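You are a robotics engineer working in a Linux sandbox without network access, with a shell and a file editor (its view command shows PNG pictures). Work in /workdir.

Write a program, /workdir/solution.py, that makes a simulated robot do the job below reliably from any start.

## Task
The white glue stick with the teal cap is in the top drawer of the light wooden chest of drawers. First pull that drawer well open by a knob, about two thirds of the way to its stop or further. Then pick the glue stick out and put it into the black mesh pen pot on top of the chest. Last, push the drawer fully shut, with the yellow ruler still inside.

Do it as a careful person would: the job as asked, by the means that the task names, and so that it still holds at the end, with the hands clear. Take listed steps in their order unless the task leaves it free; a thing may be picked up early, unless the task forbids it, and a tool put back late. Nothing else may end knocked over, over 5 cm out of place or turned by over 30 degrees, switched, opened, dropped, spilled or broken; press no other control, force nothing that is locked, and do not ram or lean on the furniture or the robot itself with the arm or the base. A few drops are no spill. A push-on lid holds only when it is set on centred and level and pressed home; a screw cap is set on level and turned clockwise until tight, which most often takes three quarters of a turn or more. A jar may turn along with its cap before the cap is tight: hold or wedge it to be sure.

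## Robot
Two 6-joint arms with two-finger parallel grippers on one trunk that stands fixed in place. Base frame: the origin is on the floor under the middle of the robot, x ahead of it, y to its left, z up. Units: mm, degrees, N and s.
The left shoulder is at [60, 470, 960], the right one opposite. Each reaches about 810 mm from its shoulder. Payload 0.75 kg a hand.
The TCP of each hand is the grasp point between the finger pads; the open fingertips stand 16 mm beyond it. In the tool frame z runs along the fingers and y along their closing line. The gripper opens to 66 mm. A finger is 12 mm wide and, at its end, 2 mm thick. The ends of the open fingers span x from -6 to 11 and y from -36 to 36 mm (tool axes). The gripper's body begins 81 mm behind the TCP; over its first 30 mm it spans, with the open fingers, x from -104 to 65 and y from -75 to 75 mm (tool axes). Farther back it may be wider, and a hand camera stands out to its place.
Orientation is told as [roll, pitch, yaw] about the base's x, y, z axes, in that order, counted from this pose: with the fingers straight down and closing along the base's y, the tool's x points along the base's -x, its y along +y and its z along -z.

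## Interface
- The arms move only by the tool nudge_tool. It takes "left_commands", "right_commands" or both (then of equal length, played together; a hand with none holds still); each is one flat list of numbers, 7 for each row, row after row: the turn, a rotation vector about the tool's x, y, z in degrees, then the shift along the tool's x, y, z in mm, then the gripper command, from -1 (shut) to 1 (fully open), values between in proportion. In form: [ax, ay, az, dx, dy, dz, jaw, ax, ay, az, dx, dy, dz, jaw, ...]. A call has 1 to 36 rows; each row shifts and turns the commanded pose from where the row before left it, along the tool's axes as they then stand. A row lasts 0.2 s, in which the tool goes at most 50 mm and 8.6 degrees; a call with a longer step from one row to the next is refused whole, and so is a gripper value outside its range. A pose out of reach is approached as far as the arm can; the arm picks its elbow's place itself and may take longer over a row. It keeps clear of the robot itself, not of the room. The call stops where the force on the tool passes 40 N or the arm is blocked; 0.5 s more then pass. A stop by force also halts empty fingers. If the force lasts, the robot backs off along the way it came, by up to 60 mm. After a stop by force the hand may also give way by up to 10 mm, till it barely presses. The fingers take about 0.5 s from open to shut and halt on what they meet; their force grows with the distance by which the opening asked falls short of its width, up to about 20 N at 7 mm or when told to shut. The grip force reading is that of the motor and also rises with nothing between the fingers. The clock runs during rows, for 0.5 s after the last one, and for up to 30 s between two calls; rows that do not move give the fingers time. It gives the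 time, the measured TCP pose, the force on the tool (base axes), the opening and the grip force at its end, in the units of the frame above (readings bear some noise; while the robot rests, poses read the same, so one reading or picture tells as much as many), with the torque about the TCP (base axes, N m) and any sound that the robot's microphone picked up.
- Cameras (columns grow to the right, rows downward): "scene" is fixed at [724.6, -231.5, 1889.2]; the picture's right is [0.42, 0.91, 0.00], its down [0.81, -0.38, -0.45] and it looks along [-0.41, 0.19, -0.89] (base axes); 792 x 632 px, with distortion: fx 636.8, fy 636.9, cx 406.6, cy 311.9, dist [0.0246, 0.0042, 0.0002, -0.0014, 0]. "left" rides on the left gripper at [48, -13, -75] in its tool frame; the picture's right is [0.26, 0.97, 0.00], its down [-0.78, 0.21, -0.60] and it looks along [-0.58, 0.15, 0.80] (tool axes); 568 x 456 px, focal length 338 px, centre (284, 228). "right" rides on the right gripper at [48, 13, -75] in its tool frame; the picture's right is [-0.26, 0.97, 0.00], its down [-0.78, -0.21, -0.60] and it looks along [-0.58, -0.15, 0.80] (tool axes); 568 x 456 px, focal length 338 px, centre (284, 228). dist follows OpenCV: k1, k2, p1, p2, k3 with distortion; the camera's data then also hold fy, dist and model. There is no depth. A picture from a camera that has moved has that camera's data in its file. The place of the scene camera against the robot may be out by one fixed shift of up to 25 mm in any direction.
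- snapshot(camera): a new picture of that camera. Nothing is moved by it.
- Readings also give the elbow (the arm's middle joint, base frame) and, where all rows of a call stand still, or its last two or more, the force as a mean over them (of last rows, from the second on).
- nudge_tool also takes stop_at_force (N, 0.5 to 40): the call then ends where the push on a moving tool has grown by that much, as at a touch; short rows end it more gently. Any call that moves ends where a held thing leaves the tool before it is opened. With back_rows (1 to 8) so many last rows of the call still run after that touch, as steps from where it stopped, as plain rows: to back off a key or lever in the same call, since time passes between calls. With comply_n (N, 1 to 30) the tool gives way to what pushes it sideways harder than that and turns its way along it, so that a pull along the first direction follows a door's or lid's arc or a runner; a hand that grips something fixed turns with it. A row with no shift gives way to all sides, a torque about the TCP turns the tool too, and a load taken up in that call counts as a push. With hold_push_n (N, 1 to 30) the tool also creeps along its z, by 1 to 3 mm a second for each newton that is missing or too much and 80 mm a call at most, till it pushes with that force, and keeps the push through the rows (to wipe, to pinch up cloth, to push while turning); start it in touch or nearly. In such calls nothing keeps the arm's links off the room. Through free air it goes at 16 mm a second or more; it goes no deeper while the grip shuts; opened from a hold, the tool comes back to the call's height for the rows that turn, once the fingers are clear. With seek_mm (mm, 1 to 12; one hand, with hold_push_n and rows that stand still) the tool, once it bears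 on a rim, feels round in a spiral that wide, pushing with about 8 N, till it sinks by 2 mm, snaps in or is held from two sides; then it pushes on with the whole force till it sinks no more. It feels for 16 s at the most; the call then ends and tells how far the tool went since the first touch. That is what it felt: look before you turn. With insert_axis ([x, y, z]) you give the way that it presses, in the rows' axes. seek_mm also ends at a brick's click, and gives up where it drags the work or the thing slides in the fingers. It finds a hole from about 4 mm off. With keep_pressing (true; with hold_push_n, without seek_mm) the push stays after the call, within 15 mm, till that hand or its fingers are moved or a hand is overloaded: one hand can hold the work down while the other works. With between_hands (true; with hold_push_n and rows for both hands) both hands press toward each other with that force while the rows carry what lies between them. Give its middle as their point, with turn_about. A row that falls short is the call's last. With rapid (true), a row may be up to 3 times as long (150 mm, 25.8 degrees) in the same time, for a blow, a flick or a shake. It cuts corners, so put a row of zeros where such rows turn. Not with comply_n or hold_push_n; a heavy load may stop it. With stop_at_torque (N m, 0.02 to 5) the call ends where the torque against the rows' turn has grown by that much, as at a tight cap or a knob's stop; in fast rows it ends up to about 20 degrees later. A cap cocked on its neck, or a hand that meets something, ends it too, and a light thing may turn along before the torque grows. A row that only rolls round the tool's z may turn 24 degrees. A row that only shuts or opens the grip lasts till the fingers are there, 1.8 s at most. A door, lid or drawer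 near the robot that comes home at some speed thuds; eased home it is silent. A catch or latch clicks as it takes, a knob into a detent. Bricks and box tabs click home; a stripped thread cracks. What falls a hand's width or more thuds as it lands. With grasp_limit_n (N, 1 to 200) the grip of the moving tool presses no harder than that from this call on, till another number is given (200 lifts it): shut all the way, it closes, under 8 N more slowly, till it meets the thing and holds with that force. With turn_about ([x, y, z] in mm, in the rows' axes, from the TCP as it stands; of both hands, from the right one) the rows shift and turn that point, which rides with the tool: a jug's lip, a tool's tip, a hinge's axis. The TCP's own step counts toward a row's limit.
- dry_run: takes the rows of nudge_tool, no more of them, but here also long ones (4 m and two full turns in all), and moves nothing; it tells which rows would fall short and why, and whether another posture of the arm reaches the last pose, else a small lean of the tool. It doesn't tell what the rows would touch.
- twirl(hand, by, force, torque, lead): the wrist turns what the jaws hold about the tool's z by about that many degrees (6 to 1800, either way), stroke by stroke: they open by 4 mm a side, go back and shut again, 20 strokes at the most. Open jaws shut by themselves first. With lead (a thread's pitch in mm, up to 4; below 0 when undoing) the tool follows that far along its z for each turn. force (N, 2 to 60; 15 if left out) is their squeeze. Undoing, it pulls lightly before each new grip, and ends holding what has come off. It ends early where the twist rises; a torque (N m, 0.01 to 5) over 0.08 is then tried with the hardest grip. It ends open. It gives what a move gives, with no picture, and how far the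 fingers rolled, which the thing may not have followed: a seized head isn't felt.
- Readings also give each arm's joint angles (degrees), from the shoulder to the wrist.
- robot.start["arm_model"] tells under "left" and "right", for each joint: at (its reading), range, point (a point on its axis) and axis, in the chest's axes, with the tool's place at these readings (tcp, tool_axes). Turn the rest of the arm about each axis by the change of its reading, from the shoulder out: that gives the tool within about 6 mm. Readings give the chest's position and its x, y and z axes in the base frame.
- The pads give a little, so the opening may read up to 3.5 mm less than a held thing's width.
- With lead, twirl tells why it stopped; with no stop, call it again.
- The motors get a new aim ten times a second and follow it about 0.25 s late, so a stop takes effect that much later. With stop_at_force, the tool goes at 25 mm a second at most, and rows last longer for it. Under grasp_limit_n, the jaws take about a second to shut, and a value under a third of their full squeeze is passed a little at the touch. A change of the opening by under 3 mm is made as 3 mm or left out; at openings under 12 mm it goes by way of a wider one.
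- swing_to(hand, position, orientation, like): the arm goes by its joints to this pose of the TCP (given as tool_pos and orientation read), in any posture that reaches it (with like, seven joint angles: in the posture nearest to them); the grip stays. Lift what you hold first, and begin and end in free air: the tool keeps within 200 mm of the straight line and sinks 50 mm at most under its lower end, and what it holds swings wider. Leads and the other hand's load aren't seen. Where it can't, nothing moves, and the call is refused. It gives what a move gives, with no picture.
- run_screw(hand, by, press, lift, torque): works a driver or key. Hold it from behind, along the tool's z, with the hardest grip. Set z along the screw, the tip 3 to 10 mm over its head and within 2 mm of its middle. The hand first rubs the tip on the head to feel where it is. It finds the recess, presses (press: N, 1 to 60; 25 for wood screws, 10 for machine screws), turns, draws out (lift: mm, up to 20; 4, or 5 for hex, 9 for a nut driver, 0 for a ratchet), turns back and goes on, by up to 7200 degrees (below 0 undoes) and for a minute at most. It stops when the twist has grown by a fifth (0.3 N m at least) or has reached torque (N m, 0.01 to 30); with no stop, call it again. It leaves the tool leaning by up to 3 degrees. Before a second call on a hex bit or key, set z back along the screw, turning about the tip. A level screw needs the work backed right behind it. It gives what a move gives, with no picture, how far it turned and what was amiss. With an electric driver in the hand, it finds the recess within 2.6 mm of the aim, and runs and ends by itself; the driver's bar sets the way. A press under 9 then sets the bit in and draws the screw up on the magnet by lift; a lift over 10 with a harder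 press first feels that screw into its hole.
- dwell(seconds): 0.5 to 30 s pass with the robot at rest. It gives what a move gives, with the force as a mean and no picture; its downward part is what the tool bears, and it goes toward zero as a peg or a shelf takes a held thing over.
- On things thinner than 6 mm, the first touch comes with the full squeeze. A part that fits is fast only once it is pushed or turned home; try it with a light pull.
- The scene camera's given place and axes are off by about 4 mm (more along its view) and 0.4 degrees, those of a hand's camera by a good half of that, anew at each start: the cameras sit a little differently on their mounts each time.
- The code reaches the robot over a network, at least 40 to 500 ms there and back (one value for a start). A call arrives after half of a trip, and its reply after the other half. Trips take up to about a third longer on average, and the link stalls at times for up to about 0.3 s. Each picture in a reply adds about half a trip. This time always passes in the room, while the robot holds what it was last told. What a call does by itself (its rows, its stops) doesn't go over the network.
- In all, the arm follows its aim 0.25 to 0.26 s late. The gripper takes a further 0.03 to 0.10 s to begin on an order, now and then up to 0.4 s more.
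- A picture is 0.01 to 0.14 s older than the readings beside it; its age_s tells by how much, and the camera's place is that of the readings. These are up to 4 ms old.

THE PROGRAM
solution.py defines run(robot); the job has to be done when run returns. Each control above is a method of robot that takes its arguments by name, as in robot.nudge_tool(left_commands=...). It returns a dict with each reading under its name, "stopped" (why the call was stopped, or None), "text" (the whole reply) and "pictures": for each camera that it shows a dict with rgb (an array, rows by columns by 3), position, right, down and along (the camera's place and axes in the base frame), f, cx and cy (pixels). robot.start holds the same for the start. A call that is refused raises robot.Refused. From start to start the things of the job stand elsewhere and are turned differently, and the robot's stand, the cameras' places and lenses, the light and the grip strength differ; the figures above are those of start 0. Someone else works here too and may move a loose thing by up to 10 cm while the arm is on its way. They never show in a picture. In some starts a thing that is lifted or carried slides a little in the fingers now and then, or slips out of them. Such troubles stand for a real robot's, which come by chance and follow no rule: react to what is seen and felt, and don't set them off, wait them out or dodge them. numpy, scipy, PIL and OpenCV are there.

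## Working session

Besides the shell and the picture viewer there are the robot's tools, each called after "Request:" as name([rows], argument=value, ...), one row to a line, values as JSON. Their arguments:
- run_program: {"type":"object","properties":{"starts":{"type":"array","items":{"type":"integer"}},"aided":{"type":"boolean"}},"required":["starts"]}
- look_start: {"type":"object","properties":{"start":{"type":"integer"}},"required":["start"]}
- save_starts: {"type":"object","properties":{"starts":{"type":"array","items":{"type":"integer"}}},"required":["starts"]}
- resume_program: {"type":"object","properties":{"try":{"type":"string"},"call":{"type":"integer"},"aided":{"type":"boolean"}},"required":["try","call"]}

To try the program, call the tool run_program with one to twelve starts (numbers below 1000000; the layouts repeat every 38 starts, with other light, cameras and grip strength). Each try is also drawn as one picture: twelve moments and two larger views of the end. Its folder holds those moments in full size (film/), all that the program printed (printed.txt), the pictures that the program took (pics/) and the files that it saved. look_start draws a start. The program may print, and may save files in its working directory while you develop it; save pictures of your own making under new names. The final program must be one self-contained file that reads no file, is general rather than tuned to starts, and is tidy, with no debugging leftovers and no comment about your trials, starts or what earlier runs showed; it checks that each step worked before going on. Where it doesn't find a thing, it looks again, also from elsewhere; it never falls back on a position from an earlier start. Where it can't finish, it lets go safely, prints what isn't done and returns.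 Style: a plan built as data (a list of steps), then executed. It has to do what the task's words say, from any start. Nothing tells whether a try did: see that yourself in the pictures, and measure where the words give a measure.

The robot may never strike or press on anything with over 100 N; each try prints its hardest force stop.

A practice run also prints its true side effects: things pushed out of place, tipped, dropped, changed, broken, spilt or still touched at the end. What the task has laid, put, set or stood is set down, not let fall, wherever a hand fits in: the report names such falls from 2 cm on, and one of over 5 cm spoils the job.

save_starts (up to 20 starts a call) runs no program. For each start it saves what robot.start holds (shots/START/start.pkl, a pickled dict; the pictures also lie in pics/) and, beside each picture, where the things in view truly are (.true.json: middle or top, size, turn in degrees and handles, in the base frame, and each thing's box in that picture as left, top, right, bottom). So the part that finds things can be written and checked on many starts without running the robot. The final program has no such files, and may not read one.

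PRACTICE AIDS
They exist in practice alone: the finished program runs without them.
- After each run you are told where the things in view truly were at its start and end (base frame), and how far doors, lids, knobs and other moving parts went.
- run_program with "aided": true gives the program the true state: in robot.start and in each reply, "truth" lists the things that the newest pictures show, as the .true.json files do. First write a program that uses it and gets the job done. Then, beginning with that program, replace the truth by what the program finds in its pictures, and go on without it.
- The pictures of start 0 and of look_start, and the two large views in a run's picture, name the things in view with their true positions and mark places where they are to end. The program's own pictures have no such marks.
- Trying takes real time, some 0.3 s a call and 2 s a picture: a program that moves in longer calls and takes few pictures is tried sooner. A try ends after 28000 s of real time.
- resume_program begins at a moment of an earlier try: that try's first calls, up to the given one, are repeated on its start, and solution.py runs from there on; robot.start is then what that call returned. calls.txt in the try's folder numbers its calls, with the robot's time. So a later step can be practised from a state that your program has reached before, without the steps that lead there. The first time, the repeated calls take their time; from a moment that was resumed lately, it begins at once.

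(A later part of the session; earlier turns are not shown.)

View /workdir/v/a.png

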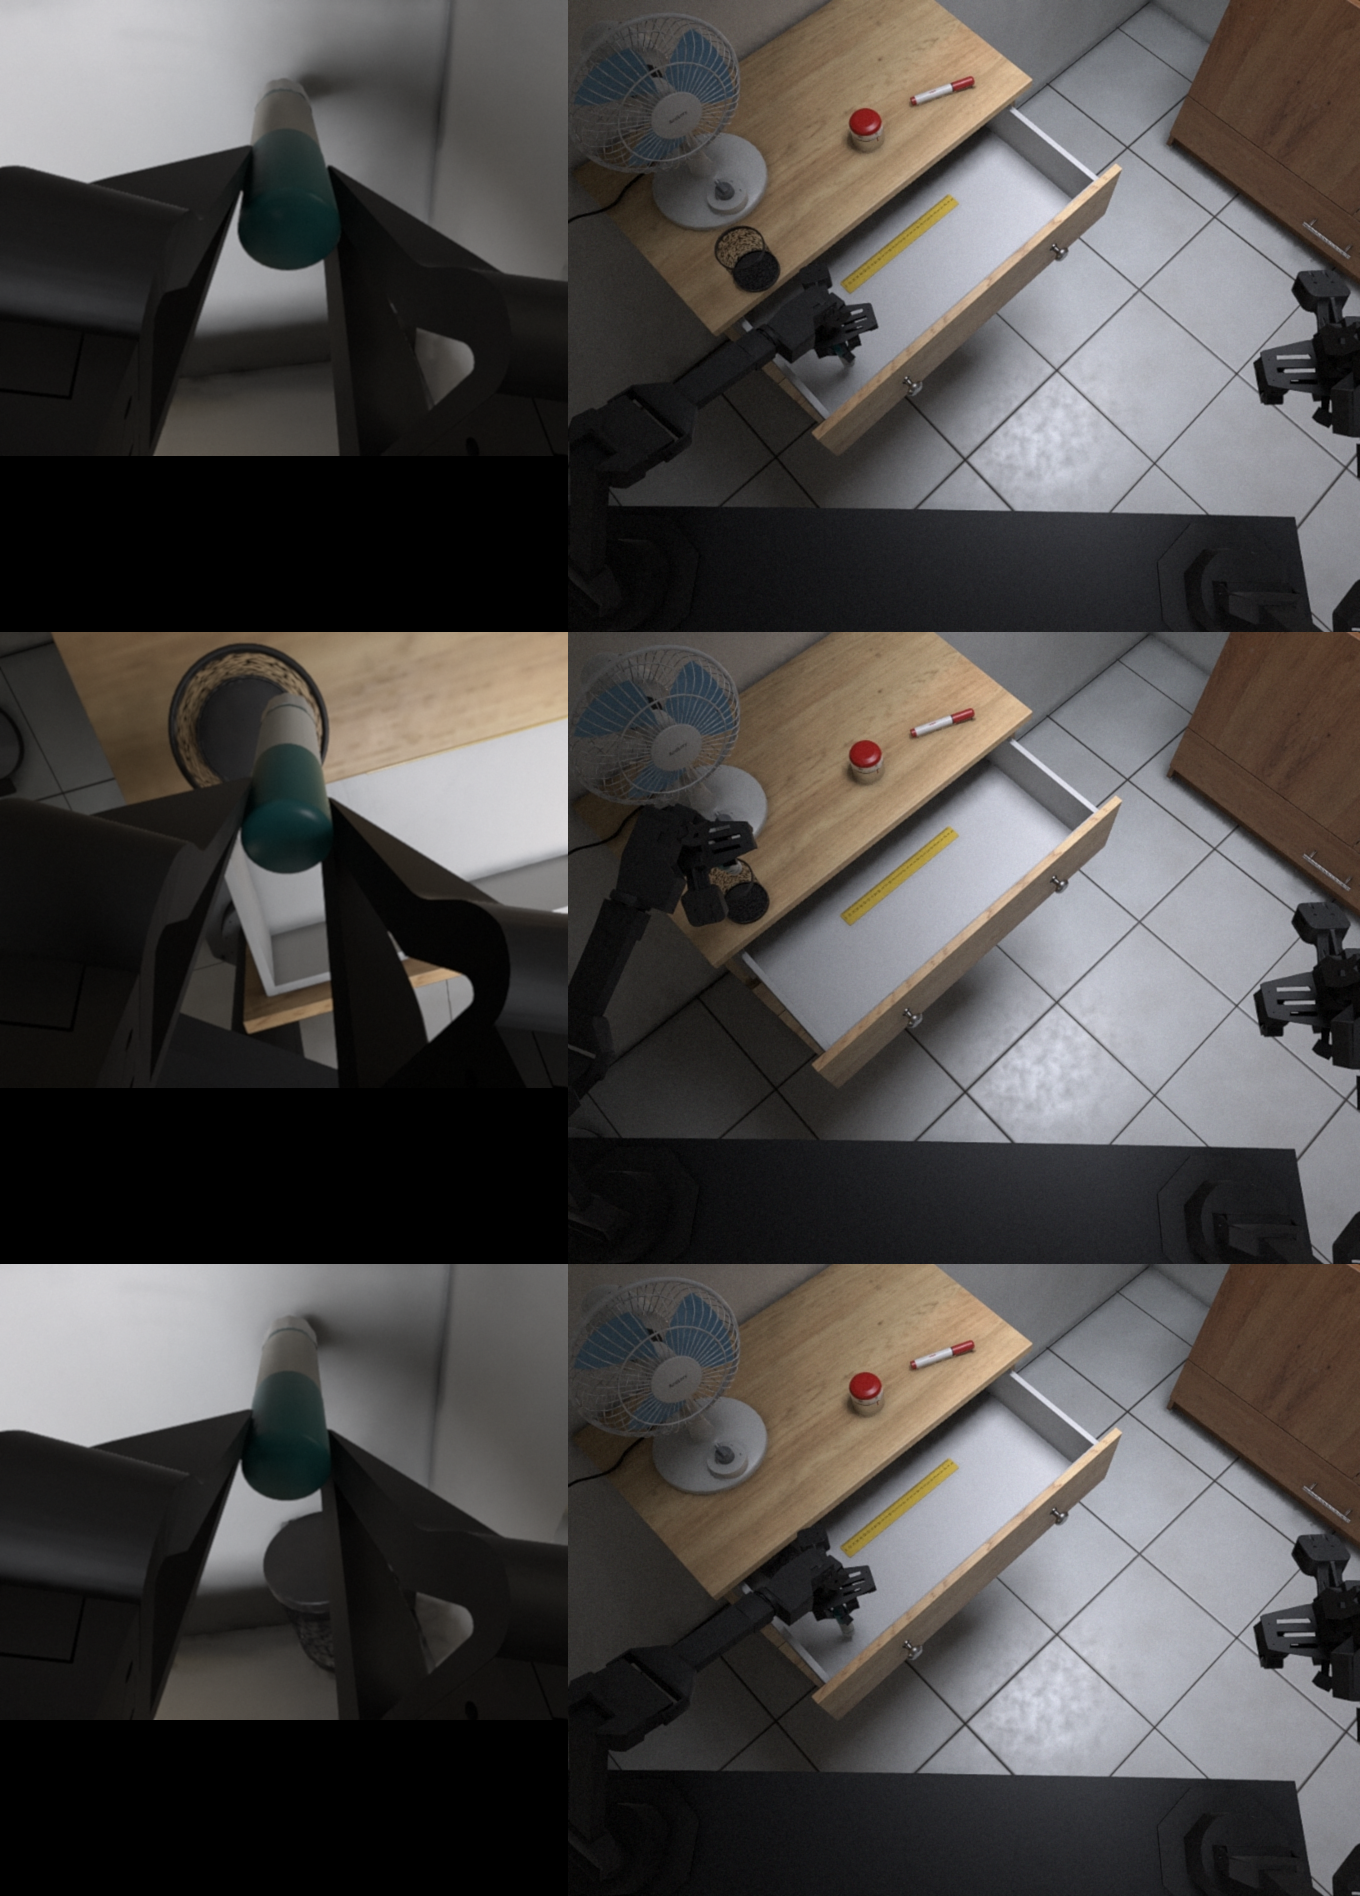

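```bash
cd /workdir; cat src/20_vision.py; cat t90.py
```

```text
# ---------------------------------------------------------------- cameras and pictures

class Camera:
    """A lens at a place; the rows of axes are the picture's right, its down and the line of sight."""

    def __init__(self, lens, place, axes):
        self.lens, self.place, self.axes = lens, place, axes

    @classmethod
    def of(cls, picture):
        left, _, right = np.linalg.svd(np.array([picture["right"], picture["down"], picture["along"]]))
        return cls(picture, np.array(picture["position"], float), left @ right)

    def nudged(self, change):
        """Turned by the first three numbers and shifted by the next three."""
        return Camera(self.lens, self.place + change[3:6], self.axes @ spin(change[:3]).T)

    def inside(self, origin, axes):
        """The same camera told in the frame that has this origin and these axes."""
        return Camera(self.lens, (self.place - origin) @ axes, self.axes @ axes)

    def outside(self, origin, axes):
        """The reverse of inside."""
        return Camera(self.lens, origin + axes @ self.place, self.axes @ axes.T)

    def depth(self, points):
        return (points - self.place) @ self.axes[2]

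    def project(self, points):
        local = (points - self.place) @ self.axes.T
        depth = np.maximum(local[..., 2], 1.0)
        x, y = np.clip(local[..., 0] / depth, -20, 20), np.clip(local[..., 1] / depth, -20, 20)
        lens = self.lens
        if lens.get("dist") is not None:
            k1, k2, p1, p2, k3 = lens["dist"]
            r2 = np.minimum(x * x + y * y, 1.5)
            gain = 1 + r2 * (k1 + r2 * (k2 + r2 * k3))
            x, y = (x * gain + 2 * p1 * x * y + p2 * (r2 + 2 * x * x),
                    y * gain + p1 * (r2 + 2 * y * y) + 2 * p2 * x * y)
        return np.stack([lens["f"] * x + lens["cx"], lens.get("fy", lens["f"]) * y + lens["cy"]], -1)

    def rays(self, pixels):
        """The ways in which pixels look, each 1 mm deep (the slight distortion is left out)."""
        flat = (np.asarray(pixels) - (self.lens["cx"], self.lens["cy"])) / self.lens["f"]
        return flat @ self.axes[:2] + self.axes[2]

    def on_level(self, pixels, height):
        rays = self.rays(pixels)
        return self.place + rays * (height - self.place[2]) / rays[..., 2:]


def sample(image, pixels, mode=cv2.INTER_LINEAR):
    """The image at an array of pixels; zero outside it."""
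    flat = pixels.reshape(-1, pixels.shape[-2], 2).astype(np.float32)
    values = cv2.remap(image, flat[..., 0], flat[..., 1], mode)
    return values.reshape(pixels.shape[:-1] + image.shape[2:])


class Picture:
    """A picture with its gradients of lightness and warmth, and the part that no finger covers."""

    DIRECTIONS = 12

    def __init__(self, rgb, free=None):
        self.colour = cv2.GaussianBlur(np.asarray(rgb, np.float32), (0, 0), 1.0)
        total = self.colour.sum(2) + 40
        self.lightness = np.log(total)
        self.warmth = (self.colour[..., 0] - self.colour[..., 2]) / total
        self.gradients = np.dstack([cv2.Sobel(plane, -1, dx, 1 - dx) / 8
                                    for plane in (self.lightness, 3 * self.warmth) for dx in (1, 0)])
        self.free = np.ones(total.shape, np.float32) if free is None else free

    @staticmethod
    def strength(gradients, normal):
        """How clear an edge across this normal is, from 0 to 1."""
        gx, gy, nx, ny = gradients[..., 0::2], gradients[..., 1::2], normal[..., :1], normal[..., 1:]
        excess = np.linalg.norm(gx * nx + gy * ny, axis=-1) - 2 * np.linalg.norm(gy * nx - gx * ny, axis=-1)
        excess = np.maximum(excess - 0.006, 0)
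        return excess / (excess + 0.03)

    def edge_maps(self):
        angles = np.arange(self.DIRECTIONS) * np.pi / self.DIRECTIONS
        normals = np.column_stack([np.cos(angles), np.sin(angles)]).astype(np.float32)
        return [cv2.GaussianBlur(self.strength(self.gradients, n) * self.free, (0, 0), 1.5) for n in normals]

    def nearest_edges(self, pixels, normals, reach):
        """For each pixel: how far along its normal the best edge lies, and how clear it is."""
        offsets = np.arange(-reach, reach + 0.1, 0.5)
        probes = pixels[:, None] + offsets[:, None] * normals[:, None]
        clear = self.strength(sample(self.gradients, probes), normals[:, None]) * sample(self.free, probes)
        peaks = np.zeros_like(clear)
        peaks[:, 1:-1] = clear[:, 1:-1] * (clear[:, 1:-1] >= clear[:, 2:]) * (clear[:, 1:-1] > clear[:, :-2])
        best = (peaks * np.exp(-0.5 * (offsets / (0.6 * reach)) ** 2)).argmax(1)
        return offsets[best], peaks[np.arange(len(pixels)), best]


class Belief:
    """Some numbers and their covariance."""

    def __init__(self, mean, cov):
        self.mean, self.cov = np.array(mean, float), np.array(cov, float)

    @classmethod
    def around(cls, mean, spread):
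        return cls(np.zeros(len(spread)) + mean, np.diag(np.square(spread)))

    def joined(self, mean, spread):
        """With further numbers that are independent of these."""
        both = Belief.around(np.append(self.mean, mean), np.append(0 * self.mean, spread))
        both.cov[:len(self.mean), :len(self.mean)] = self.cov
        return both

    def first(self, count):
        return Belief(self.mean[:count], self.cov[:count, :count])


class EdgeMatch:
    """Finds the numbers for which an outline lies on the edges in a picture.

    model(numbers) gives a camera and an outline. The result is in belief; score is about the number
    of outline points that lie on a clear edge.
    """

    def __init__(self, picture, model, prior, draws=3000, noise=3.0):
        self.picture, self.model, self.prior, self.noise = picture, model, prior, noise
        self.firmness = np.linalg.inv(prior.cov)
        starts = [prior.mean] + (self.guesses(draws) if draws else [])
        self.score, self.belief = max((self.refined(start) for start in starts), key=lambda found: found[0])

    def surprise(self, numbers):
        change = numbers - self.prior.mean
        return 0.5 * ((change @ self.firmness) * change).sum(-1)

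    def in_view(self, numbers, margin=0, spacing=7):
        """The outline's points that show, thinned out evenly, with their pixels and normals."""
        camera, outline = self.model(numbers)
        pixels = camera.project(outline.points)
        size = np.array(self.picture.free.shape[::-1])
        shown = np.flatnonzero((camera.depth(outline.points) > 20)
                               & ((pixels > -margin) & (pixels < size + margin)).all(1))
        shown = shown[~hidden(outline.points[shown], camera.place, outline.boxes)]
        chosen = shown[np.unique(pixels[shown] // spacing @ (1, 1000), return_index=True)[1]]
        along = unit(camera.project(outline.points[chosen] + 0.05 * outline.tangents[chosen]) - pixels[chosen] + 1e-9)
        return chosen, pixels[chosen], along[:, ::-1] * (-1, 1)

    def slopes(self, numbers, chosen, pixels):
        moved = [self.model(numbers + step) for step in 0.01 * np.eye(len(numbers))]
        return np.stack([camera.project(outline.points[chosen]) - pixels for camera, outline in moved], -1) / 0.01

    def guesses(self, draws, most=10):
        """A random search from coarse to fine; gives a few guesses that differ from one another."""
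        chosen, pixels, normals = self.in_view(self.prior.mean, margin=60, spacing=10)
        if len(chosen) < 8:
            return []
        slopes = self.slopes(self.prior.mean, chosen, pixels)
        direction = np.round(np.arctan2(normals[:, 1], normals[:, 0]) / np.pi * Picture.DIRECTIONS).astype(int)
        random, root = np.random.default_rng(0), np.linalg.cholesky(self.prior.cov)
        edge_maps, changes = self.picture.edge_maps(), np.zeros((draws // 30, len(root)))
        for spread, blur in ((1.0, 12), (0.3, 6), (0.12, 4)):
            changes = np.repeat(changes[:draws // 30], 30, 0)
            changes += spread * random.normal(size=changes.shape) @ root.T
            disc = cv2.getStructuringElement(cv2.MORPH_ELLIPSE, (blur + 1, blur + 1))
            maps = np.stack([np.pad(cv2.GaussianBlur(cv2.dilate(m, disc), (0, 0), blur / 2), 1) for m in edge_maps])
            at = np.round(pixels + 1 + np.einsum("pak,nk->npa", slopes, changes)).astype(int)
            at = np.clip(at, 0, np.array(maps.shape[:0:-1]) - 1)
            scores = maps[direction % Picture.DIRECTIONS, at[..., 1], at[..., 0]].sum(1)
            changes = changes[np.argsort(self.surprise(self.prior.mean + changes) - scores)]
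        across, kept = np.einsum("pak,pa->pk", slopes, normals), []
        for change in changes[:draws // 10]:
            if len(kept) < most and all(np.sqrt(np.mean((across @ (change - other)) ** 2)) > 3 for other in kept):
                kept.append(change)
        return [self.prior.mean + change for change in kept]

    def refined(self, numbers):
        for reach in (9, 6, 4, 3, 3):
            chosen, pixels, normals = self.in_view(numbers)
            if len(chosen) < 8:
                return -np.inf, self.prior
            offsets, clear = self.picture.nearest_edges(pixels, normals, reach)
            across = np.einsum("pak,pa->pk", self.slopes(numbers, chosen, pixels), normals)
            step = np.zeros(len(numbers))
            for _ in range(3):
                weights = clear / (1 + ((offsets - across @ step) * 3 / reach) ** 2) / self.noise ** 2
                firmness = across.T @ (across * weights[:, None]) + self.firmness
                step = np.linalg.solve(firmness, across.T @ (weights * offsets)
                                       - self.firmness @ (numbers - self.prior.mean))
            numbers = numbers + step
        misses = (offsets - across @ step) / 1.5
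        score = (clear * np.exp(-0.5 * misses ** 2) - 0.1 * sample(self.picture.free, pixels)).sum()
        return score - self.surprise(numbers), Belief(numbers, np.linalg.inv(firmness))


class View:
    """A picture with its camera in the chest's frame; sure tells whether the chest confirmed that camera."""

    def __init__(self, camera, picture, sure=True):
        self.camera, self.picture, self.sure = camera, picture, sure


def free_of_fingers(camera, width, load):
    """The part of a hand camera's picture that fingers and load leave free; all is in the tool frame."""
    covered = np.zeros(camera.lens["rgb"].shape[:2], np.uint8)
    finger = np.vstack([finger_section(z, width) for z in (TIP_Z, -32, -48, -58)])
    bodies = [finger, finger * (1, -1, 1)]
    if load is not None:
        bodies.append(stick_contour(camera.place, load))
    for corners in bodies:
        cv2.fillConvexPoly(covered, cv2.convexHull(camera.project(corners).astype(np.int32)), 1)
    return 1 - cv2.dilate(covered, np.ones((13, 13), np.uint8)).astype(np.float32)


# ---------------------------------------------------------------- finding things

def yellowness(picture):
    """How much yellower each pixel is than the grey things in the picture."""
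    red, green, blue = np.moveaxis(picture.colour + 15, -1, 0)
    yellow = np.log(red * green / blue ** 2)
    return yellow - np.float32(np.percentile(yellow, 30))


def chest_guesses(camera, picture):
    """Rough places (x, y, heading) where the chest would cover the wood in a picture from the base frame."""
    height, width = picture.free.shape
    pixels = np.mgrid[5:width:14, 5:height:14].T
    yellow, free = sample(cv2.blur(yellowness(picture), (7, 7)), pixels).ravel(), sample(picture.free, pixels).ravel()
    ends = camera.place + 4000 * camera.rays(pixels.reshape(-1, 2))
    body = np.array([[(TOP_BACK, -TOP_HALF, SEAM_HEIGHTS[-1]), (TOP_FRONT, TOP_HALF, TOP_Z)]])
    random, found = np.random.default_rng(0), []
    for least_yellow, heading in itertools.product((0.13, 0.22, 0.33), (100, 140, 180, 220, 260)):
        worth = (np.clip((yellow - least_yellow) / 0.08 + 0.5, 0, 1) - 0.4) * free

        def cover(place):
            origin, axes = chest_frame(place)
            facing_robot = origin @ axes[:, 0] < 0
            return facing_robot * worth[hidden((ends - origin) @ axes, (camera.place - origin) @ axes, body)].sum()

        places = np.array([(650.0, 0, heading)])
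        for scale in (1, 0.3, 0.15, 0.08, 0.04, 0.02):
            tried = places[random.integers(len(places), size=200)] + scale * random.normal(0, (250, 450, 12), (200, 3))
            places = np.array(sorted([*places, *tried], key=cover, reverse=True)[:6])
        if all(np.abs(places[0] - other).max() > 12 for other in found):
            found.append(places[0])
    return found


def find_pot(view, last_spot):
    """Where the pot stands on the chest's top, or None. Its floor and its rim are dark, the wood round it is light."""
    camera, picture = view.camera, view.picture
    spots = np.mgrid[TOP_BACK + 30:TOP_FRONT - 20:6, 30 - TOP_HALF:TOP_HALF - 30:6, :1].reshape(3, -1).T[:, None]

    def on_ring(image, radius, height):
        points = spots + circle(height * UP, UP, radius, 16)
        return sample(image * picture.free, camera.project(points)) * (camera.depth(points) > 20)

    wood = on_ring(picture.lightness, 0, TOP_Z)[on_ring(1, 0, TOP_Z) > 0.99]
    if not len(wood) or camera.place[2] < POT_RIM:
        return None
    dark = np.clip((np.percentile(wood, 70) - picture.lightness - 0.7) / 0.5, -0.5, 0.5).astype(np.float32)
    likely = (on_ring(dark, 18, POT_FLOOR) + on_ring(dark, 34, POT_FLOOR) - on_ring(dark, POT_RADIUS + 10, TOP_Z)
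              + on_ring(cv2.dilate(dark, np.ones((5, 5))), POT_RADIUS - 2, POT_RIM)).mean(1)

    def match_near(spot, spread):
        prior = Belief.around(spot, [spread] * 2)
        return EdgeMatch(picture, lambda centre: (camera, pot_outline(centre)), prior, 600, noise=1.5)

    matches = []
    while len(matches) < 3 and likely.max() > 0.3:
        spot = spots[likely.argmax(), 0]
        matches.append(match_near(spot[:2], 6))
        likely[np.linalg.norm(spots[:, 0] - spot, axis=1) < 20] = 0
    for match in sorted(matches, key=lambda match: -match.score):
        if match.score > max(15, 0.4 * len(match.in_view(match.belief.mean)[0])):
            return match.belief.mean
    # A pot that the hand partly hides is still where it was if the rest of its outline shows there.
    if last_spot is not None:
        match = match_near(last_spot, 1)
        if match.score > 6 and match.score > 0.35 * sample(picture.free, match.in_view(match.belief.mean)[1]).sum():
            return last_spot
    return None


class TealPatch:
    """A patch of the cap's colour in a view, against which places of the stick are tried."""

    def __init__(self, view, cool, box, middle):
        low, size = box[:2], box[2:4]
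        self.view, self.middle, self.step = view, middle, max(1.0, size.max() / 25)
        rim = 4 + 0.6 * size.max()
        self.pixels = combinations(*map(np.arange, low - rim, low + size + rim, [self.step] * 2))
        cool, self.free = sample(cool, self.pixels), sample(view.picture.free, self.pixels)
        around, peak = np.clip(np.median(cool), -0.25, 0.1), np.percentile(cool[cool > 0.1], 85)
        self.teal = np.clip(((cool - around) / (peak - around) - 0.15) / 0.3, 0, 1) * self.free

    @classmethod
    def all_in(cls, view):
        red, green, blue = np.moveaxis(np.log(view.picture.colour + 12), -1, 0)
        cool = np.minimum(green, blue) - red - 0.5 * np.abs(green - blue)
        count, labels, boxes, middles = cv2.connectedComponentsWithStats(np.uint8(cool * view.picture.free > 0.2))
        strong = np.bincount(labels[cool * view.picture.free > 0.29], minlength=count)
        return [cls(view, cool, boxes[k], middles[k]) for k in np.argsort(-strong)[:3] if strong[k] >= 12]

    def cover(self, stick):
        """For each pixel, from 0 to 1: whether this stick's cap would cover it."""
        camera, ways = self.view.camera, circle(np.zeros(3), UP, 1, 32)[:, :2].T
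        reach = (camera.project(stick_contour(camera.place, stick, CAP_LENGTH)) @ ways).max(0)
        return np.clip(0.5 - (self.pixels @ ways - reach).max(1) / (2 * self.step), 0, 1)

    def fit(self, stick_at, numbers, spread, boxes=()):
        """The numbers for which stick_at(numbers) covers the patch best, and how well, from 0 to 1."""
        def misses(tried, shown):
            return np.append(shown * (self.cover(stick_at(tried)) - self.teal), (tried - start) / spread)

        camera, start = self.view.camera, np.array(numbers)
        for _ in range(2):
            cap = stick_at(numbers)[0] + CAP_LENGTH / 2 * unit(np.diff(stick_at(numbers), axis=0)[0])
            points = camera.place + (camera.depth(cap) - STICK_RADIUS) * camera.rays(self.pixels)
            shown = self.free * ~hidden(points, camera.place, boxes)
            numbers = least_squares(misses, numbers, x_scale=spread, xtol=1e-4, max_nfev=25, args=[shown]).x
        cover = shown * self.cover(stick_at(numbers))
        return numbers, np.minimum(cover, self.teal).sum() / np.maximum(cover, self.teal * (self.teal > 0.4)).sum()


def stick_guesses(view, opening):
    """Ways in which the stick may stand or lie, in the drawer or on the top, each with how well it fits the view."""
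    camera, boxes, guesses = view.camera, chest_boxes(opening), []
    floors = [(BOX_FLOOR, (BOX_BACK + opening, -BOX_HALF), (FACE_BACK + opening, BOX_HALF)),
              (TOP_Z, (TOP_BACK, -TOP_HALF), (TOP_FRONT, TOP_HALF))]
    for patch, (level, low, high) in itertools.product(TealPatch.all_in(view), floors):
        def spot_at(height):
            spot = camera.on_level(patch.middle, level + height)
            return [spot[:2]] if camera.depth(spot) > 20 and (low < spot[:2]).all() and (spot[:2] < high).all() else []

        for spot in spot_at(STICK_LENGTH - CAP_LENGTH / 2) or spot_at(STICK_LENGTH):
            spot, quality = patch.fit(lambda x: standing_stick(x, level), spot, [40, 40], boxes)
            guesses.append((quality, standing_stick(spot, level)))
        for spot in spot_at(STICK_RADIUS):
            numbers, quality = max((patch.fit(lambda x: lying_stick(x, level), [*spot, heading], [40, 40, 90], boxes)
                                    for heading in (0, 60, 120)), key=lambda fit: fit[1])
            ways_round = [lying_stick(numbers + (0, 0, turn), level) for turn in (0, 180)]
            guesses.append((quality, sharpened(view, ways_round, (3, 3, 2), 2, 8, boxes)[1]))
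    return guesses


def sharpened(view, sticks, shift, axis, swivel, boxes=()):
    """The best fit to a view's edges among sticks that may be off by a shift and a swivel about a coordinate axis.

    Gives its score and the stick. Unlike the cap's colour, the edges also tell how far away it is.
    """
    def moved(stick, numbers):
        cap = np.linspace(*stick, 6)[1]
        return (stick - cap) @ about(axis, numbers[3]).T + cap + numbers[:3]

    def fit(stick):
        camera = view.camera
        match = EdgeMatch(view.picture, lambda x: (camera, stick_outline(camera.place, moved(stick, x), boxes)),
                          Belief.around(0, [*shift, swivel]), 900, noise=1.5)
        return match.score, moved(stick, match.belief.mean)

    return max(map(fit, sticks), key=lambda found: found[0])


def bare(view, spots, boxes, radius=30):
    """For each spot on a floor: whether the view shows it, evenly coloured like most of that floor."""
    camera, picture = view.camera, view.picture
    points = spots[:, None] + np.vstack([circle(np.zeros(3), UP, share * radius, 16) for share in (0.3, 0.65, 1)])
    pixels = camera.project(points)
    shown = (sample(picture.free, pixels).min(1) > 0.99) & ~hidden(spots, camera.place, boxes)
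    if not shown.any():
        return shown
    yellow = sample(yellowness(picture), pixels)
    return shown & (np.abs(yellow - np.median(yellow[shown])).max(1) < 0.4)
from tp2 import *
def restore(run,n):
    L=logs(run);e=[x for x in L if x['n']==n][0];side=e['side'];o=[x for x in L if x['side'] not in(side,'scene') and x['n']<=n][-1]
    a=rebuild(e);b=rebuild(o);room=b.room=a.room;a.other=b;b.other=a;b.joints=b.HOME;b.load=None
    a.belief.mean=e['after'];b.belief.mean=o['after'];a.load=e['load_after'];room.opening=e['opening']
    if room.holder: room.holder=a
    return room,a,b
def who(a,q): 
    loc=hand_spheres(a.width)[0];g=a.gaps(q);k=g.argmin();return round(float(g[k]),1),(loc[k] if k<len(loc) else k-len(loc))
if __name__=='__main__':
    room,a,b=restore('035_start25',65)
    w,way=plan_into_pot(a,a.load,room.pot);goal=a.solve(*way(a.load,room.pot)[0])
    print(w,a.joints.round(),goal.round(),who(a,a.joints),who(a,goal),a.margin(goal),a.route(goal))
    print(a.clearance(a.linkage.between(a.joints,goal,30)).round())
```

```bash
cd /workdir; cat devlog.py; cat seq.sh; grep -n "PRINT\|pot False\|SOUND" runs/036_start42/trace.txt; sed -n '/^> put/,$p' runs/036_start42/trace.txt | head -70 | cut -c1-210
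```

```text
# ---- development logging
import pickle, time, traceback, copy
np.set_printoptions(suppress=True, linewidth=220, precision=1)
LOG = []
SAB = [None, False]
TRACE = []
_print = print
def trace(*a): TRACE.append(' '.join(str(x) for x in a))
def print(*a, **k): trace('PRINT', *a); _print(*a, **k)
class Spy:
    def __init__(s, r): s.r = r; s.start = r.start; s.truth = r.start.get('truth') or []; s.n = 0; s.Refused = r.Refused; s.frame = None; s.seen = {}; s.note()
    def note(s):
        for t in s.truth:
            s.seen[t['name']] = t
            if t['name'] == 'top chest drawer' and s.frame is None:
                u = unit(np.array(t['axis'])); s.frame = np.array(t['handles']).mean(0) * (1, 1, 0) - u * t['now'], np.column_stack([u, np.cross(UP, u), UP])
    def at(s, name):
        for t in s.truth:
            if t['name'] == name and s.frame: return (np.array(t['centre']) - s.frame[0]) @ s.frame[1], t.get('tilt')
    def nudge_tool(s, **k):
        (key, rows), = [kv for kv in k.items() if kv[0].endswith('commands')]
        if SAB[0] is not None and any(a.load is not None and a.side in key for a in ARMS):
            cum = np.cumsum(np.linalg.norm(np.reshape(rows, (-1, 7))[:, 3:6], axis=1))
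            if cum[-1] < SAB[0]: SAB[0] -= cum[-1]
            else:
                n = int(np.argmax(cum >= SAB[0])) + 1; SAB[0] = None
                s.r.nudge_tool(**{key: rows[:7 * n]}); s.n += 1
                r = s.last = dict(s.r.nudge_tool(**{key: [0, 0, 0, 0, 0, 0, 0.2] * 4 + [0, 0, 0, 0, 0, 0, -1] * 4}), stopped='the held thing left the tool'); s.n += 1
                trace('SABOTAGE'); return r
        r = s.r.nudge_tool(**k); s.n += 1; s.last = r
        if r['stopped']: trace('   STOPPED', r['stopped'][:110])
        for l in r['text'].split('\n'):
            if not l.startswith(('time', 'left', 'right', 'chest', 'stop')) or 'out of reach' in l: trace('   SOUND', l[:160])
        return r
    def dwell(s, **k): s.n += 1; return s.r.dwell(**k)
    def snapshot(s, **k):
        r = s.r.snapshot(**k); s.n += 1; s.truth = r.get('truth') or []; s.raw = r['pictures'][k['camera']]; s.note(); return r
def tr(arm_or_job, name):
    for t in arm_or_job.robot.truth:
        if t['name'] == name: return t
def slim(raw): return {k: v for k, v in raw.items() if k != 'rgb'}
def state(room): return {k: (getattr(v, 'side', v)) for k, v in room.__dict__.items()}
def lshow(l): return None if l is None else f'{l[0]} ang {np.degrees(np.arctan2(l[0,0]-l[1,0], l[1,2]-l[0,2])):.0f}'
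_look, _send, _match, _over, _sp, _ss, _sl = Arm.look, Arm.send, Arm.match, Job.look_over, Job.see_pot, Job.see_stick, Arm.see_load
def look(self, raw=None):
    before = dict(side=self.side, belief=(self.belief.mean.copy(), self.belief.cov.copy()), room=state(self.room), width=self.width, load=self.load, joints=self.joints.copy(), at_look=self.joints_at_look.copy())
    p0 = self.pose(); self.scores = []
    v = _look(self, raw); p1 = self.pose(); d = tr(self, 'top chest drawer')
    LOG.append(dict(before, n=self.robot.n, raw=slim(raw or self.robot.raw), mount=self.mount_change.copy(), told=(self.told_mount.place, self.told_mount.axes), cam=(v.camera.place, v.camera.axes), after=self.belief.mean.copy(), opening=self.room.opening, truth=self.robot.truth, sure=v.sure, load_after=self.load))
    trace(f'  #{self.robot.n} look {self.side} scores {np.round(self.scores)} err {self.belief.mean} t {self.room.opening:.1f}+-{self.room.opening_spread:.1f} true {d and d["now"]} jump {p1[0]-p0[0]} at {p1[0]} doubt {self.doubt(self.joints):.0f}')
    if self.load is not None: trace(f'     load {lshow(before["load"])} -> {lshow(self.load)} centre {p1[0] + p1[1] @ self.load.mean(0)} tilt {np.degrees(np.arccos((p1[1] @ unit(self.load[0] - self.load[1]))[2] * .99999)):.0f} true {self.robot.at("glue stick")}')
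    return v
def over(self, raw=None):
    before = dict(side='scene', room=state(self.room)); v = _over(self, raw); d = tr(self, 'top chest drawer')
    LOG.append(dict(before, n=self.robot.n, raw=slim(raw or self.robot.raw), cam=(v.camera.place, v.camera.axes), opening=self.room.opening, truth=self.robot.truth, free=np.packbits(v.picture.free > 0.5)))
    trace(f'  #{self.robot.n} scene t {self.room.opening:.1f}+-{self.room.opening_spread:.1f} true {d and d["now"]}')
    return v
def sp(self, view):
    r = _sp(self, view); trace(f'     pot {r} {self.room.pot} true {self.robot.at("pen pot")}'); return r
def ss(self, view):
    r = _ss(self, view); s = self.room.stick; trace(f'     stick {r} {None if s is None else s.mean(0)} true {self.robot.at("glue stick")}'); return r
def match(self, raw, b):
    m = _match(self, raw, b); self.__dict__.setdefault('scores', []).append(m.score); return m
def send(self, path, **k):
    ok = _send(self, path, **k); r = self.robot.last; p = self.pose()
    trace(f'  #{self.robot.n} {self.side[0]} {len(path)} at {p[0]} lag {self.pose(self.aim)[0]-p[0]} q {self.joints.round().astype(int)} off {self.aim-self.joints} F {(np.array(r[self.side+"_force"])@self.room.axes).round().astype(int)} w {self.width} {r[self.side+"_gripper_force"]:.0f} T {r["time"]}')
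    return ok
Arm.look, Arm.send, Arm.match, Job.look_over, Job.see_pot, Job.see_stick = look, send, match, over, sp, ss
ARMS = []
_init = Arm.__init__
def init(self, *a): _init(self, *a); ARMS.append(self)
Arm.__init__ = init
def brief(y):
    if isinstance(y, Grasp): return f'Grasp({y.arm.side} w{y.width} d{y.depth} a{y.angle} s{y.stand_off:.0f} z{(y.axes[:,2]*10).round(1)} {y.worth:.0f})'
    if isinstance(y, (tuple, list)): return [brief(z) for z in y]
    if isinstance(y, np.ndarray) and y.shape == (3, 3): return (y[:, 2] * 10).round(1).tolist()
    if isinstance(y, np.ndarray): return y.round(1).tolist()
    if isinstance(y, float): return round(float(y), 1)
    if isinstance(y, (View, functools.partial)): return '.'
    return getattr(y, 'side', y)
def traced(f, name, args=True):
    def g(*a, **k):
        t0 = time.process_time()
        if args: trace('>', name, brief(a[1:]))
        r = f(*a, **k)
        if r is not None and not isinstance(r, View) or time.process_time() - t0 > 10: trace('<', name, str(brief(r))[:300], f'cpu {time.process_time()-t0:.1f}')
        return r
    g.__name__ = name
    return g
for name in 'find_chest find_pot find_stick view_of grip_knob drag stroke pull_to pick take put set_aside set_down clear_hands recover give_up'.split(): setattr(Job, name, traced(getattr(Job, name), name))
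Arm.withdraw = traced(Arm.withdraw, 'withdraw'); Arm.enter = traced(Arm.enter, 'enter'); Planner.choose = traced(Planner.choose, 'choose')
plan_stroke = traced(plan_stroke, 'plan_stroke', False)
PLAN = [Step(s.name, getattr(Job, s.act.__name__), s.is_done) for s in PLAN]
_run = run
def run(robot):
    spy = Spy(robot)
    if SAB[1]: SAB[0] = np.random.default_rng(int(abs(robot.start['pictures']['scene']['f']) * 1000)).uniform(*SAB[1]); trace('sab at', SAB[0])
    try: _run(spy)
    except BaseException: print(traceback.format_exc())
    open('trace.txt', 'w').write('\n'.join(TRACE) + '\n')
    pickle.dump(LOG, open('log.pkl', 'wb'))
#!/bin/bash
for a in "$@"; do for r in runs/$a; do echo -n "${r#runs/}: "; grep -E "^> (take|put|set_down|set_aside|recover|stroke|view_of)|^     pot False|PRINT|out of reach|thud|SABOT" $r/trace.txt | sed -E 's/^> ([a-z_]+).*/\1/; s/^ +pot False.*/NOPOT/; s/PRINT (.*)/[\1]/; s/.*out of reach, app.*/SHORT/; s/.*thud.*/THUD/' | tr '\n' ' ' | cut -c1-${W:-400} | tr -d '\n'; echo; done; done
148:PRINT put the glue stick into the pen pot: the pictures do not show it
202:   SOUND heard: click
219:PRINT Done.
> put []
  #45 look left scores [38. 38.] err [ -0.8  -0.6   0.5   2.9  -2.5  -0.1   3.1 -15.   -0.1] t 275.8+-1.0 true None jump [1.4 0.1 0.2] at [ 135.3 -178.9  861.7] doubt 4
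     load [-3.8  0.  -7.3] ang -39 -> [-3.6  0.  -7.9] ang -39 centre [ 135.2 -180.5  821.5] tilt 1 true None
  #46 scene t 276.5+-1.9 true None
     pot True [ -80.3 -114.8] true None
  #47 l 9 at [  58.1 -126.2 1066.1] lag [-0.7 -4.7 29.1] q [ 30  26  69  10  33 -15] off [-0.1 -2.5  0.1 -0.4 -0.6  0.2] F [ 1  3 -8] w 23.3 33 T 126.4
  #48 l 5 at [ -67.5 -140.8 1102.1] lag [-3.1 -0.6  4.9] q [ 19  32  55   7  39 -12] off [-0.2 -0.  -0.6 -0.3 -0.   0.2] F [ 12 -21  -8] w 23.3 33 T 128.1
  #49 look left scores [43. 42.] err [ -0.9  -0.5   0.5   2.9  -2.4   0.1   3.1 -14.9  -0.2] t 276.5+-1.9 true None jump [-0.9 -0.4 -1.4] at [ -68.4 -141.2 1100.6] doubt 5
     load [-3.6  0.  -7.9] ang -39 -> [-3.9  0.  -7.4] ang -40 centre [ -71.9 -130.9 1061.8] tilt 18 true None
  #50 scene t 276.5+-2.0 true None
     pot True [ -79.9 -114.3] true None
> set_down ['left', [[[-70.0, -141.3, 1107.1], [-3.0, 8.1, -5.0]], [[-77.8, -120.0, 1010.7], [-2.4, 6.6, -7.1]]], 36.0]
  #51 l 2 at [ -70.3 -139.6 1101.9] lag [ 0.2 -7.3 28.7] q [ 19  32  55   8  37 -13] off [-0.2 -2.7  0.6 -0.3 -0.8  0.2] F [-13  27   6] w 23.3 33 T 133.4
  #52 l 17 at [ -78.5 -120.8 1016.7] lag [0.  1.  4.2] q [20 46 38  2 53 -8] off [ 0.1  0.1 -0.7 -0.4  0.2  0.5] F [ 13 -27  -7] w 23.3 33 T 137.4
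  #53 l 3 at [ -77.2 -119.9 1011.8] lag [0.3 1.4 3.1] q [20 47 38  3 53 -8] off [ 0.1  0.2 -0.9 -0.   0.3  0.1] F [  7 -15  -1] w 23.3 33 T 138.7
  #54 l 6 at [ -77.  -118.9 1012.5] lag [0.1 0.4 2.4] q [20 47 37  3 54 -8] off [ 0.1 -0.1 -0.1 -0.1 -0.1  0.1] F [ 13 -29  -7] w 36.3 0 T 140.5
> withdraw []
  #55 l 14 at [ -60.5 -147.8 1128.9] lag [ 1.2 -7.8 25.3] q [ 20  26  64  12  26 -16] off [-0.1 -2.4  0.5 -0.2 -0.6  0.1] F [-11  23   5] w 36.3 0 T 144.2
  #56 l 18 at [  43.9 -569.3 1153.5] lag [ 2.4 -4.3  4.8] q [  0 -19  91   1 108  -1] off [ 0.2 -0.5 -0.6 -0.6  1.2  0.8] F [-7  8  6] w 36.3 0 T 148.4
> find_pot []
  #57 scene t 276.5+-1.9 true None
     pot True [ -80.4 -114.7] true None
> find_stick []
  #58 scene t 276.5+-1.9 true None
     stick False None true None
> view_of ['left', [117.7, -200.0, 800.0], 380, 65]
  #59 l 11 at [ 114.3 -343.  1059.1] lag [-0.4  6.3  1.2] q [25  8 82 11 87 -6] off [ 0.3  1.  -1.6 -0.1  0.2  0.1] F [  5 -14  -5] w 36.3 0 T 154.4
  #60 look left scores [187. 192.] err [ -1.   -0.5   0.5   3.4  -2.4  -0.3   1.2 -12.8   0.6] t 275.9+-1.3 true None jump [-1.2  2.9  1.3] at [ 113.1 -340.1 1060.3] doubt 2
     stick False None true None
> view_of ['right', [117.7, 200.0, 800.0], 380, 65]
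  #61 l 11 at [  43.5 -565.1 1157. ] lag [ 1.4 -5.4  2.3] q [  0 -18  91   1 109   0] off [-0.1 -0.9  0.3 -0.7  0.3  0.4] F [-7  8  8] w 36.3 0 T 158.6
  #62 r 18 at [ 281.7  109.6 1016.6] lag [-5.3 -1.5  4.8] q [25 38 46  7 71 38] off [ 0.2  0.5 -1.4  0.4 -0.2  0.3] F [27 -9 -7] w 65.9 0 T 162.8
  #63 look right scores [168. 170.] err [-0.5 -0.5 -0.3  2.  -1.2  0.8  5.3 -1.5  0.7] t 275.6+-1.2 true None jump [9.4 5.1 4. ] at [ 291.   114.7 1020.6] doubt 4
     stick False None true None
> view_of ['left', [-80.0, -200.0, 800.0], 380, 25]
  #64 r 18 at [ 701.6   95.8 1160.8] lag [ 6.1 -0.8  2.1] q [  1 -18  90   0 109   1] off [-0.7 -1.   0.4 -0.2  0.3 -0.8] F [-10   7  10] w 65.9 0 T 168.2
  #65 l 17 at [  49.1 -419.8  949.8] lag [-0.5 -1.1 -4.6] q [ 12 -13 139  52  19 -38] off [ 0.2  0.5  0.1 -1.5 -0.5  1.5] F [-3 -2  4] w 36.3 0 T 172.5
  #66 look left scores [111. 109.] err [ -0.9  -0.5   0.4   3.3  -2.2  -0.4   2.  -10.7   0.4] t 275.4+-1.1 true None jump [2.2 2.8 0.3] at [  51.3 -417.   950.2] doubt 3
     stick False None true None
> view_of ['left', [-80.0, 200.0, 800.0], 380, 25]
> view_of ['right', [-80.0, 200.0, 800.0], 380, 25]
> view_of ['left', [-80.4, -114.7, 900.0], 380, 65]
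  #67 l 8 at [  14.7 -331.6 1076.2] lag [-1.2  0.7 -0.5] q [ 10  -3 102  31  50   8] off [ 0.   0.3 -0.3 -0.4  0.1  0.4] F [  8 -10  -5] w 36.3 0 T 175.8
  #68 look left scores [112. 111.] err [ -0.9  -0.5   0.3   3.1  -2.3  -0.1   3.  -10.6   0.4] t 275.4+-1.1 true None jump [ 0.1 -0.1 -0. ] at [  14.8 -331.7 1076.2] doubt 4
     stick False None true None
> pull_to [331.0]
> stroke [331.0]
< plan_stroke ['right', 1, [-9.8, -0.0, -1.7], 331.0] cpu 0.2
> grip_knob ['right', 1, [-9.8, -0.0, -1.7]]
  #69 l 11 at [  45.7 -565.2 1152.6] lag [ 0.8 -3.8  7.1] q [  0 -19  92   1 108   0] off [ 0.2 -0.6 -0.9 -0.9  0.8  0.1] F [-1  1 -8] w 36.3 0 T 179.9
  #70 r 6 at [ 705.2   95.6 1160. ] lag [ 2.5 -0.7  2.9] q [  0 -19  91   0 109   0] off [-0.1 -0.7 -0.  -0.2 -0.  -0.1] F [-5  3  0] w 65.9 0 T 181.8
  #72 r 42 at [354.  204.3 808.8] lag [ 0.7 -3.3 -6.3] q [   5   53   96  129   58 -157] off [ 0.4  0.6  0.4  1.1  0.3 -1. ] F [-3  4  4] w 65.9 0 T 191.4
  #73 look right scores [36. 43.] err [-0.8 -0.1  0.1  1.5 -2.   0.2 10.5 -3.1  2.1] t 275.0+-1.1 true None jump [ 9.7 -0.8 -7.8] at [363.7 203.5 801. ] doubt 2
  #74 r 8 at [310.2 199.1 791.9] lag [-2.4  0.4  0.6] q [  10   59   84  131   53 -153] off [ 0.1  0.4 -0.6  0.4  0.1 -0.1] F [15 -8  9] w 65.9 0 T 194.7
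  #75 r 2 at [308.1 200.2 791.9] lag [-3.3  5.3 22.5] q [  10   59   83  130   53 -152] off [-0.3 -1.8 -0.   0.4  0.7 -0.5] F [ 5 -5 -3] w 65.9 0 T 195.8
  #76 r 2 at [311.4 200.3 792.3] lag [-1.9  3.9 22.1] q [  10   59   84  131   54 -153] off [-0.2 -2.1  0.6  0.5  0.6 -0.5] F [-14   9 -11] w 65.9 0 T 196.8
  #77 look right scores [37. 45.] err [-0.8  0.1  0.   1.4 -1.9  0.  11.  -3.9  1.8] t 274.9+-1.0 true None jump [ 0.7 -1.1 -1.3] at [312.1 199.3 791. ] doubt 2
  #78 r 6 at [276.1 201.8 789. ] lag [-2.2 -1.3  2.6] q [  12   63   73  130   49 -149] off [ 0.2 -0.1 -0.4 -0.3 -0.1  0.4] F [ 17 -10   9] w 65.9 0 T 199.6
  #79 r 6 at [276.2 202.1 787.5] lag [-2.3 -1.7  4.1] q [  12   64   73  129   48 -148] off [ 0.3 -0.2 -0.1  0.4  0.2 -0.4] F [ 18 -10   9] w 31.5 33 T 201.7
> drag ['right', 331.0, np.int64(0)]
  #80 r 6 at [300.4 201.6 788.1] lag [7.6 8.3 3.5] q [  10   61   80  130   53 -151] off [-1.2 -0.8  1.1 -0.5  0.5 -0.4] F [-27  11  -2] w 31.5 33 T 203.5
  #81 r 5 at [309.3 201.6 787.9] lag [8.5 8.6 3.7] q [  10   60   82  130   54 -152] off [-1.2 -1.   1.3 -0.5  0.5 -0.5] F [-27   8  -2] w 31.5 33 T 205.2
  #82 r 4 at [317.2 201.4 788.1] lag [8.7 8.9 3.5] q [   9   60   84  130   55 -153] off [-1.3 -0.9  1.3 -0.3  0.4 -0.6] F [-27  10  -2] w 31.5 33 T 206.6
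  #83 r 4 at [324.3 201.4 788. ] lag [9.5 9.  3.6] q [   8   59   85  130   56 -153] off [-1.4 -1.   1.4 -0.4  0.5 -0.6] F [-28   9  -2] w 31.5 33 T 208.0
  #84 r 4 at [334.7 201.6 788.3] lag [7.1 8.9 3.3] q [   8   58   88  130   57 -154] off [-1.2 -0.7  0.8 -0.4  0.3 -0.4] F [-27  10  -2] w 31.5 33 T 209.5
< drag False cpu 0.0
  #85 r 2 at [334.9 201.7 788.3] lag [-0.2 -0.1 -0. ] q [   8   58   88  129   57 -154] off [ 0.   0.1 -0.   0.1  0.1 -0.1] F [-5  3  0] w 31.5 33 T 210.5
  #86 r 6 at [335.4 201.1 786.2] lag [-0.7  0.5  2.1] q [   8   58   88  129   57 -154] off [ 0.  -0.  -0.1  0.3  0.3 -0.2] F [ 4 -3  3] w 65.9 0 T 212.5
  #87 r 6 at [383.9 198.4 780.1] lag [-2.2  3.7 19.4] q [   4   55   98  128   62 -158] off [-0.2 -2.1  0.4 -0.2  0.4 -0.1] F [-13   8 -13] w 65.9 0 T 214.4
> withdraw []
```

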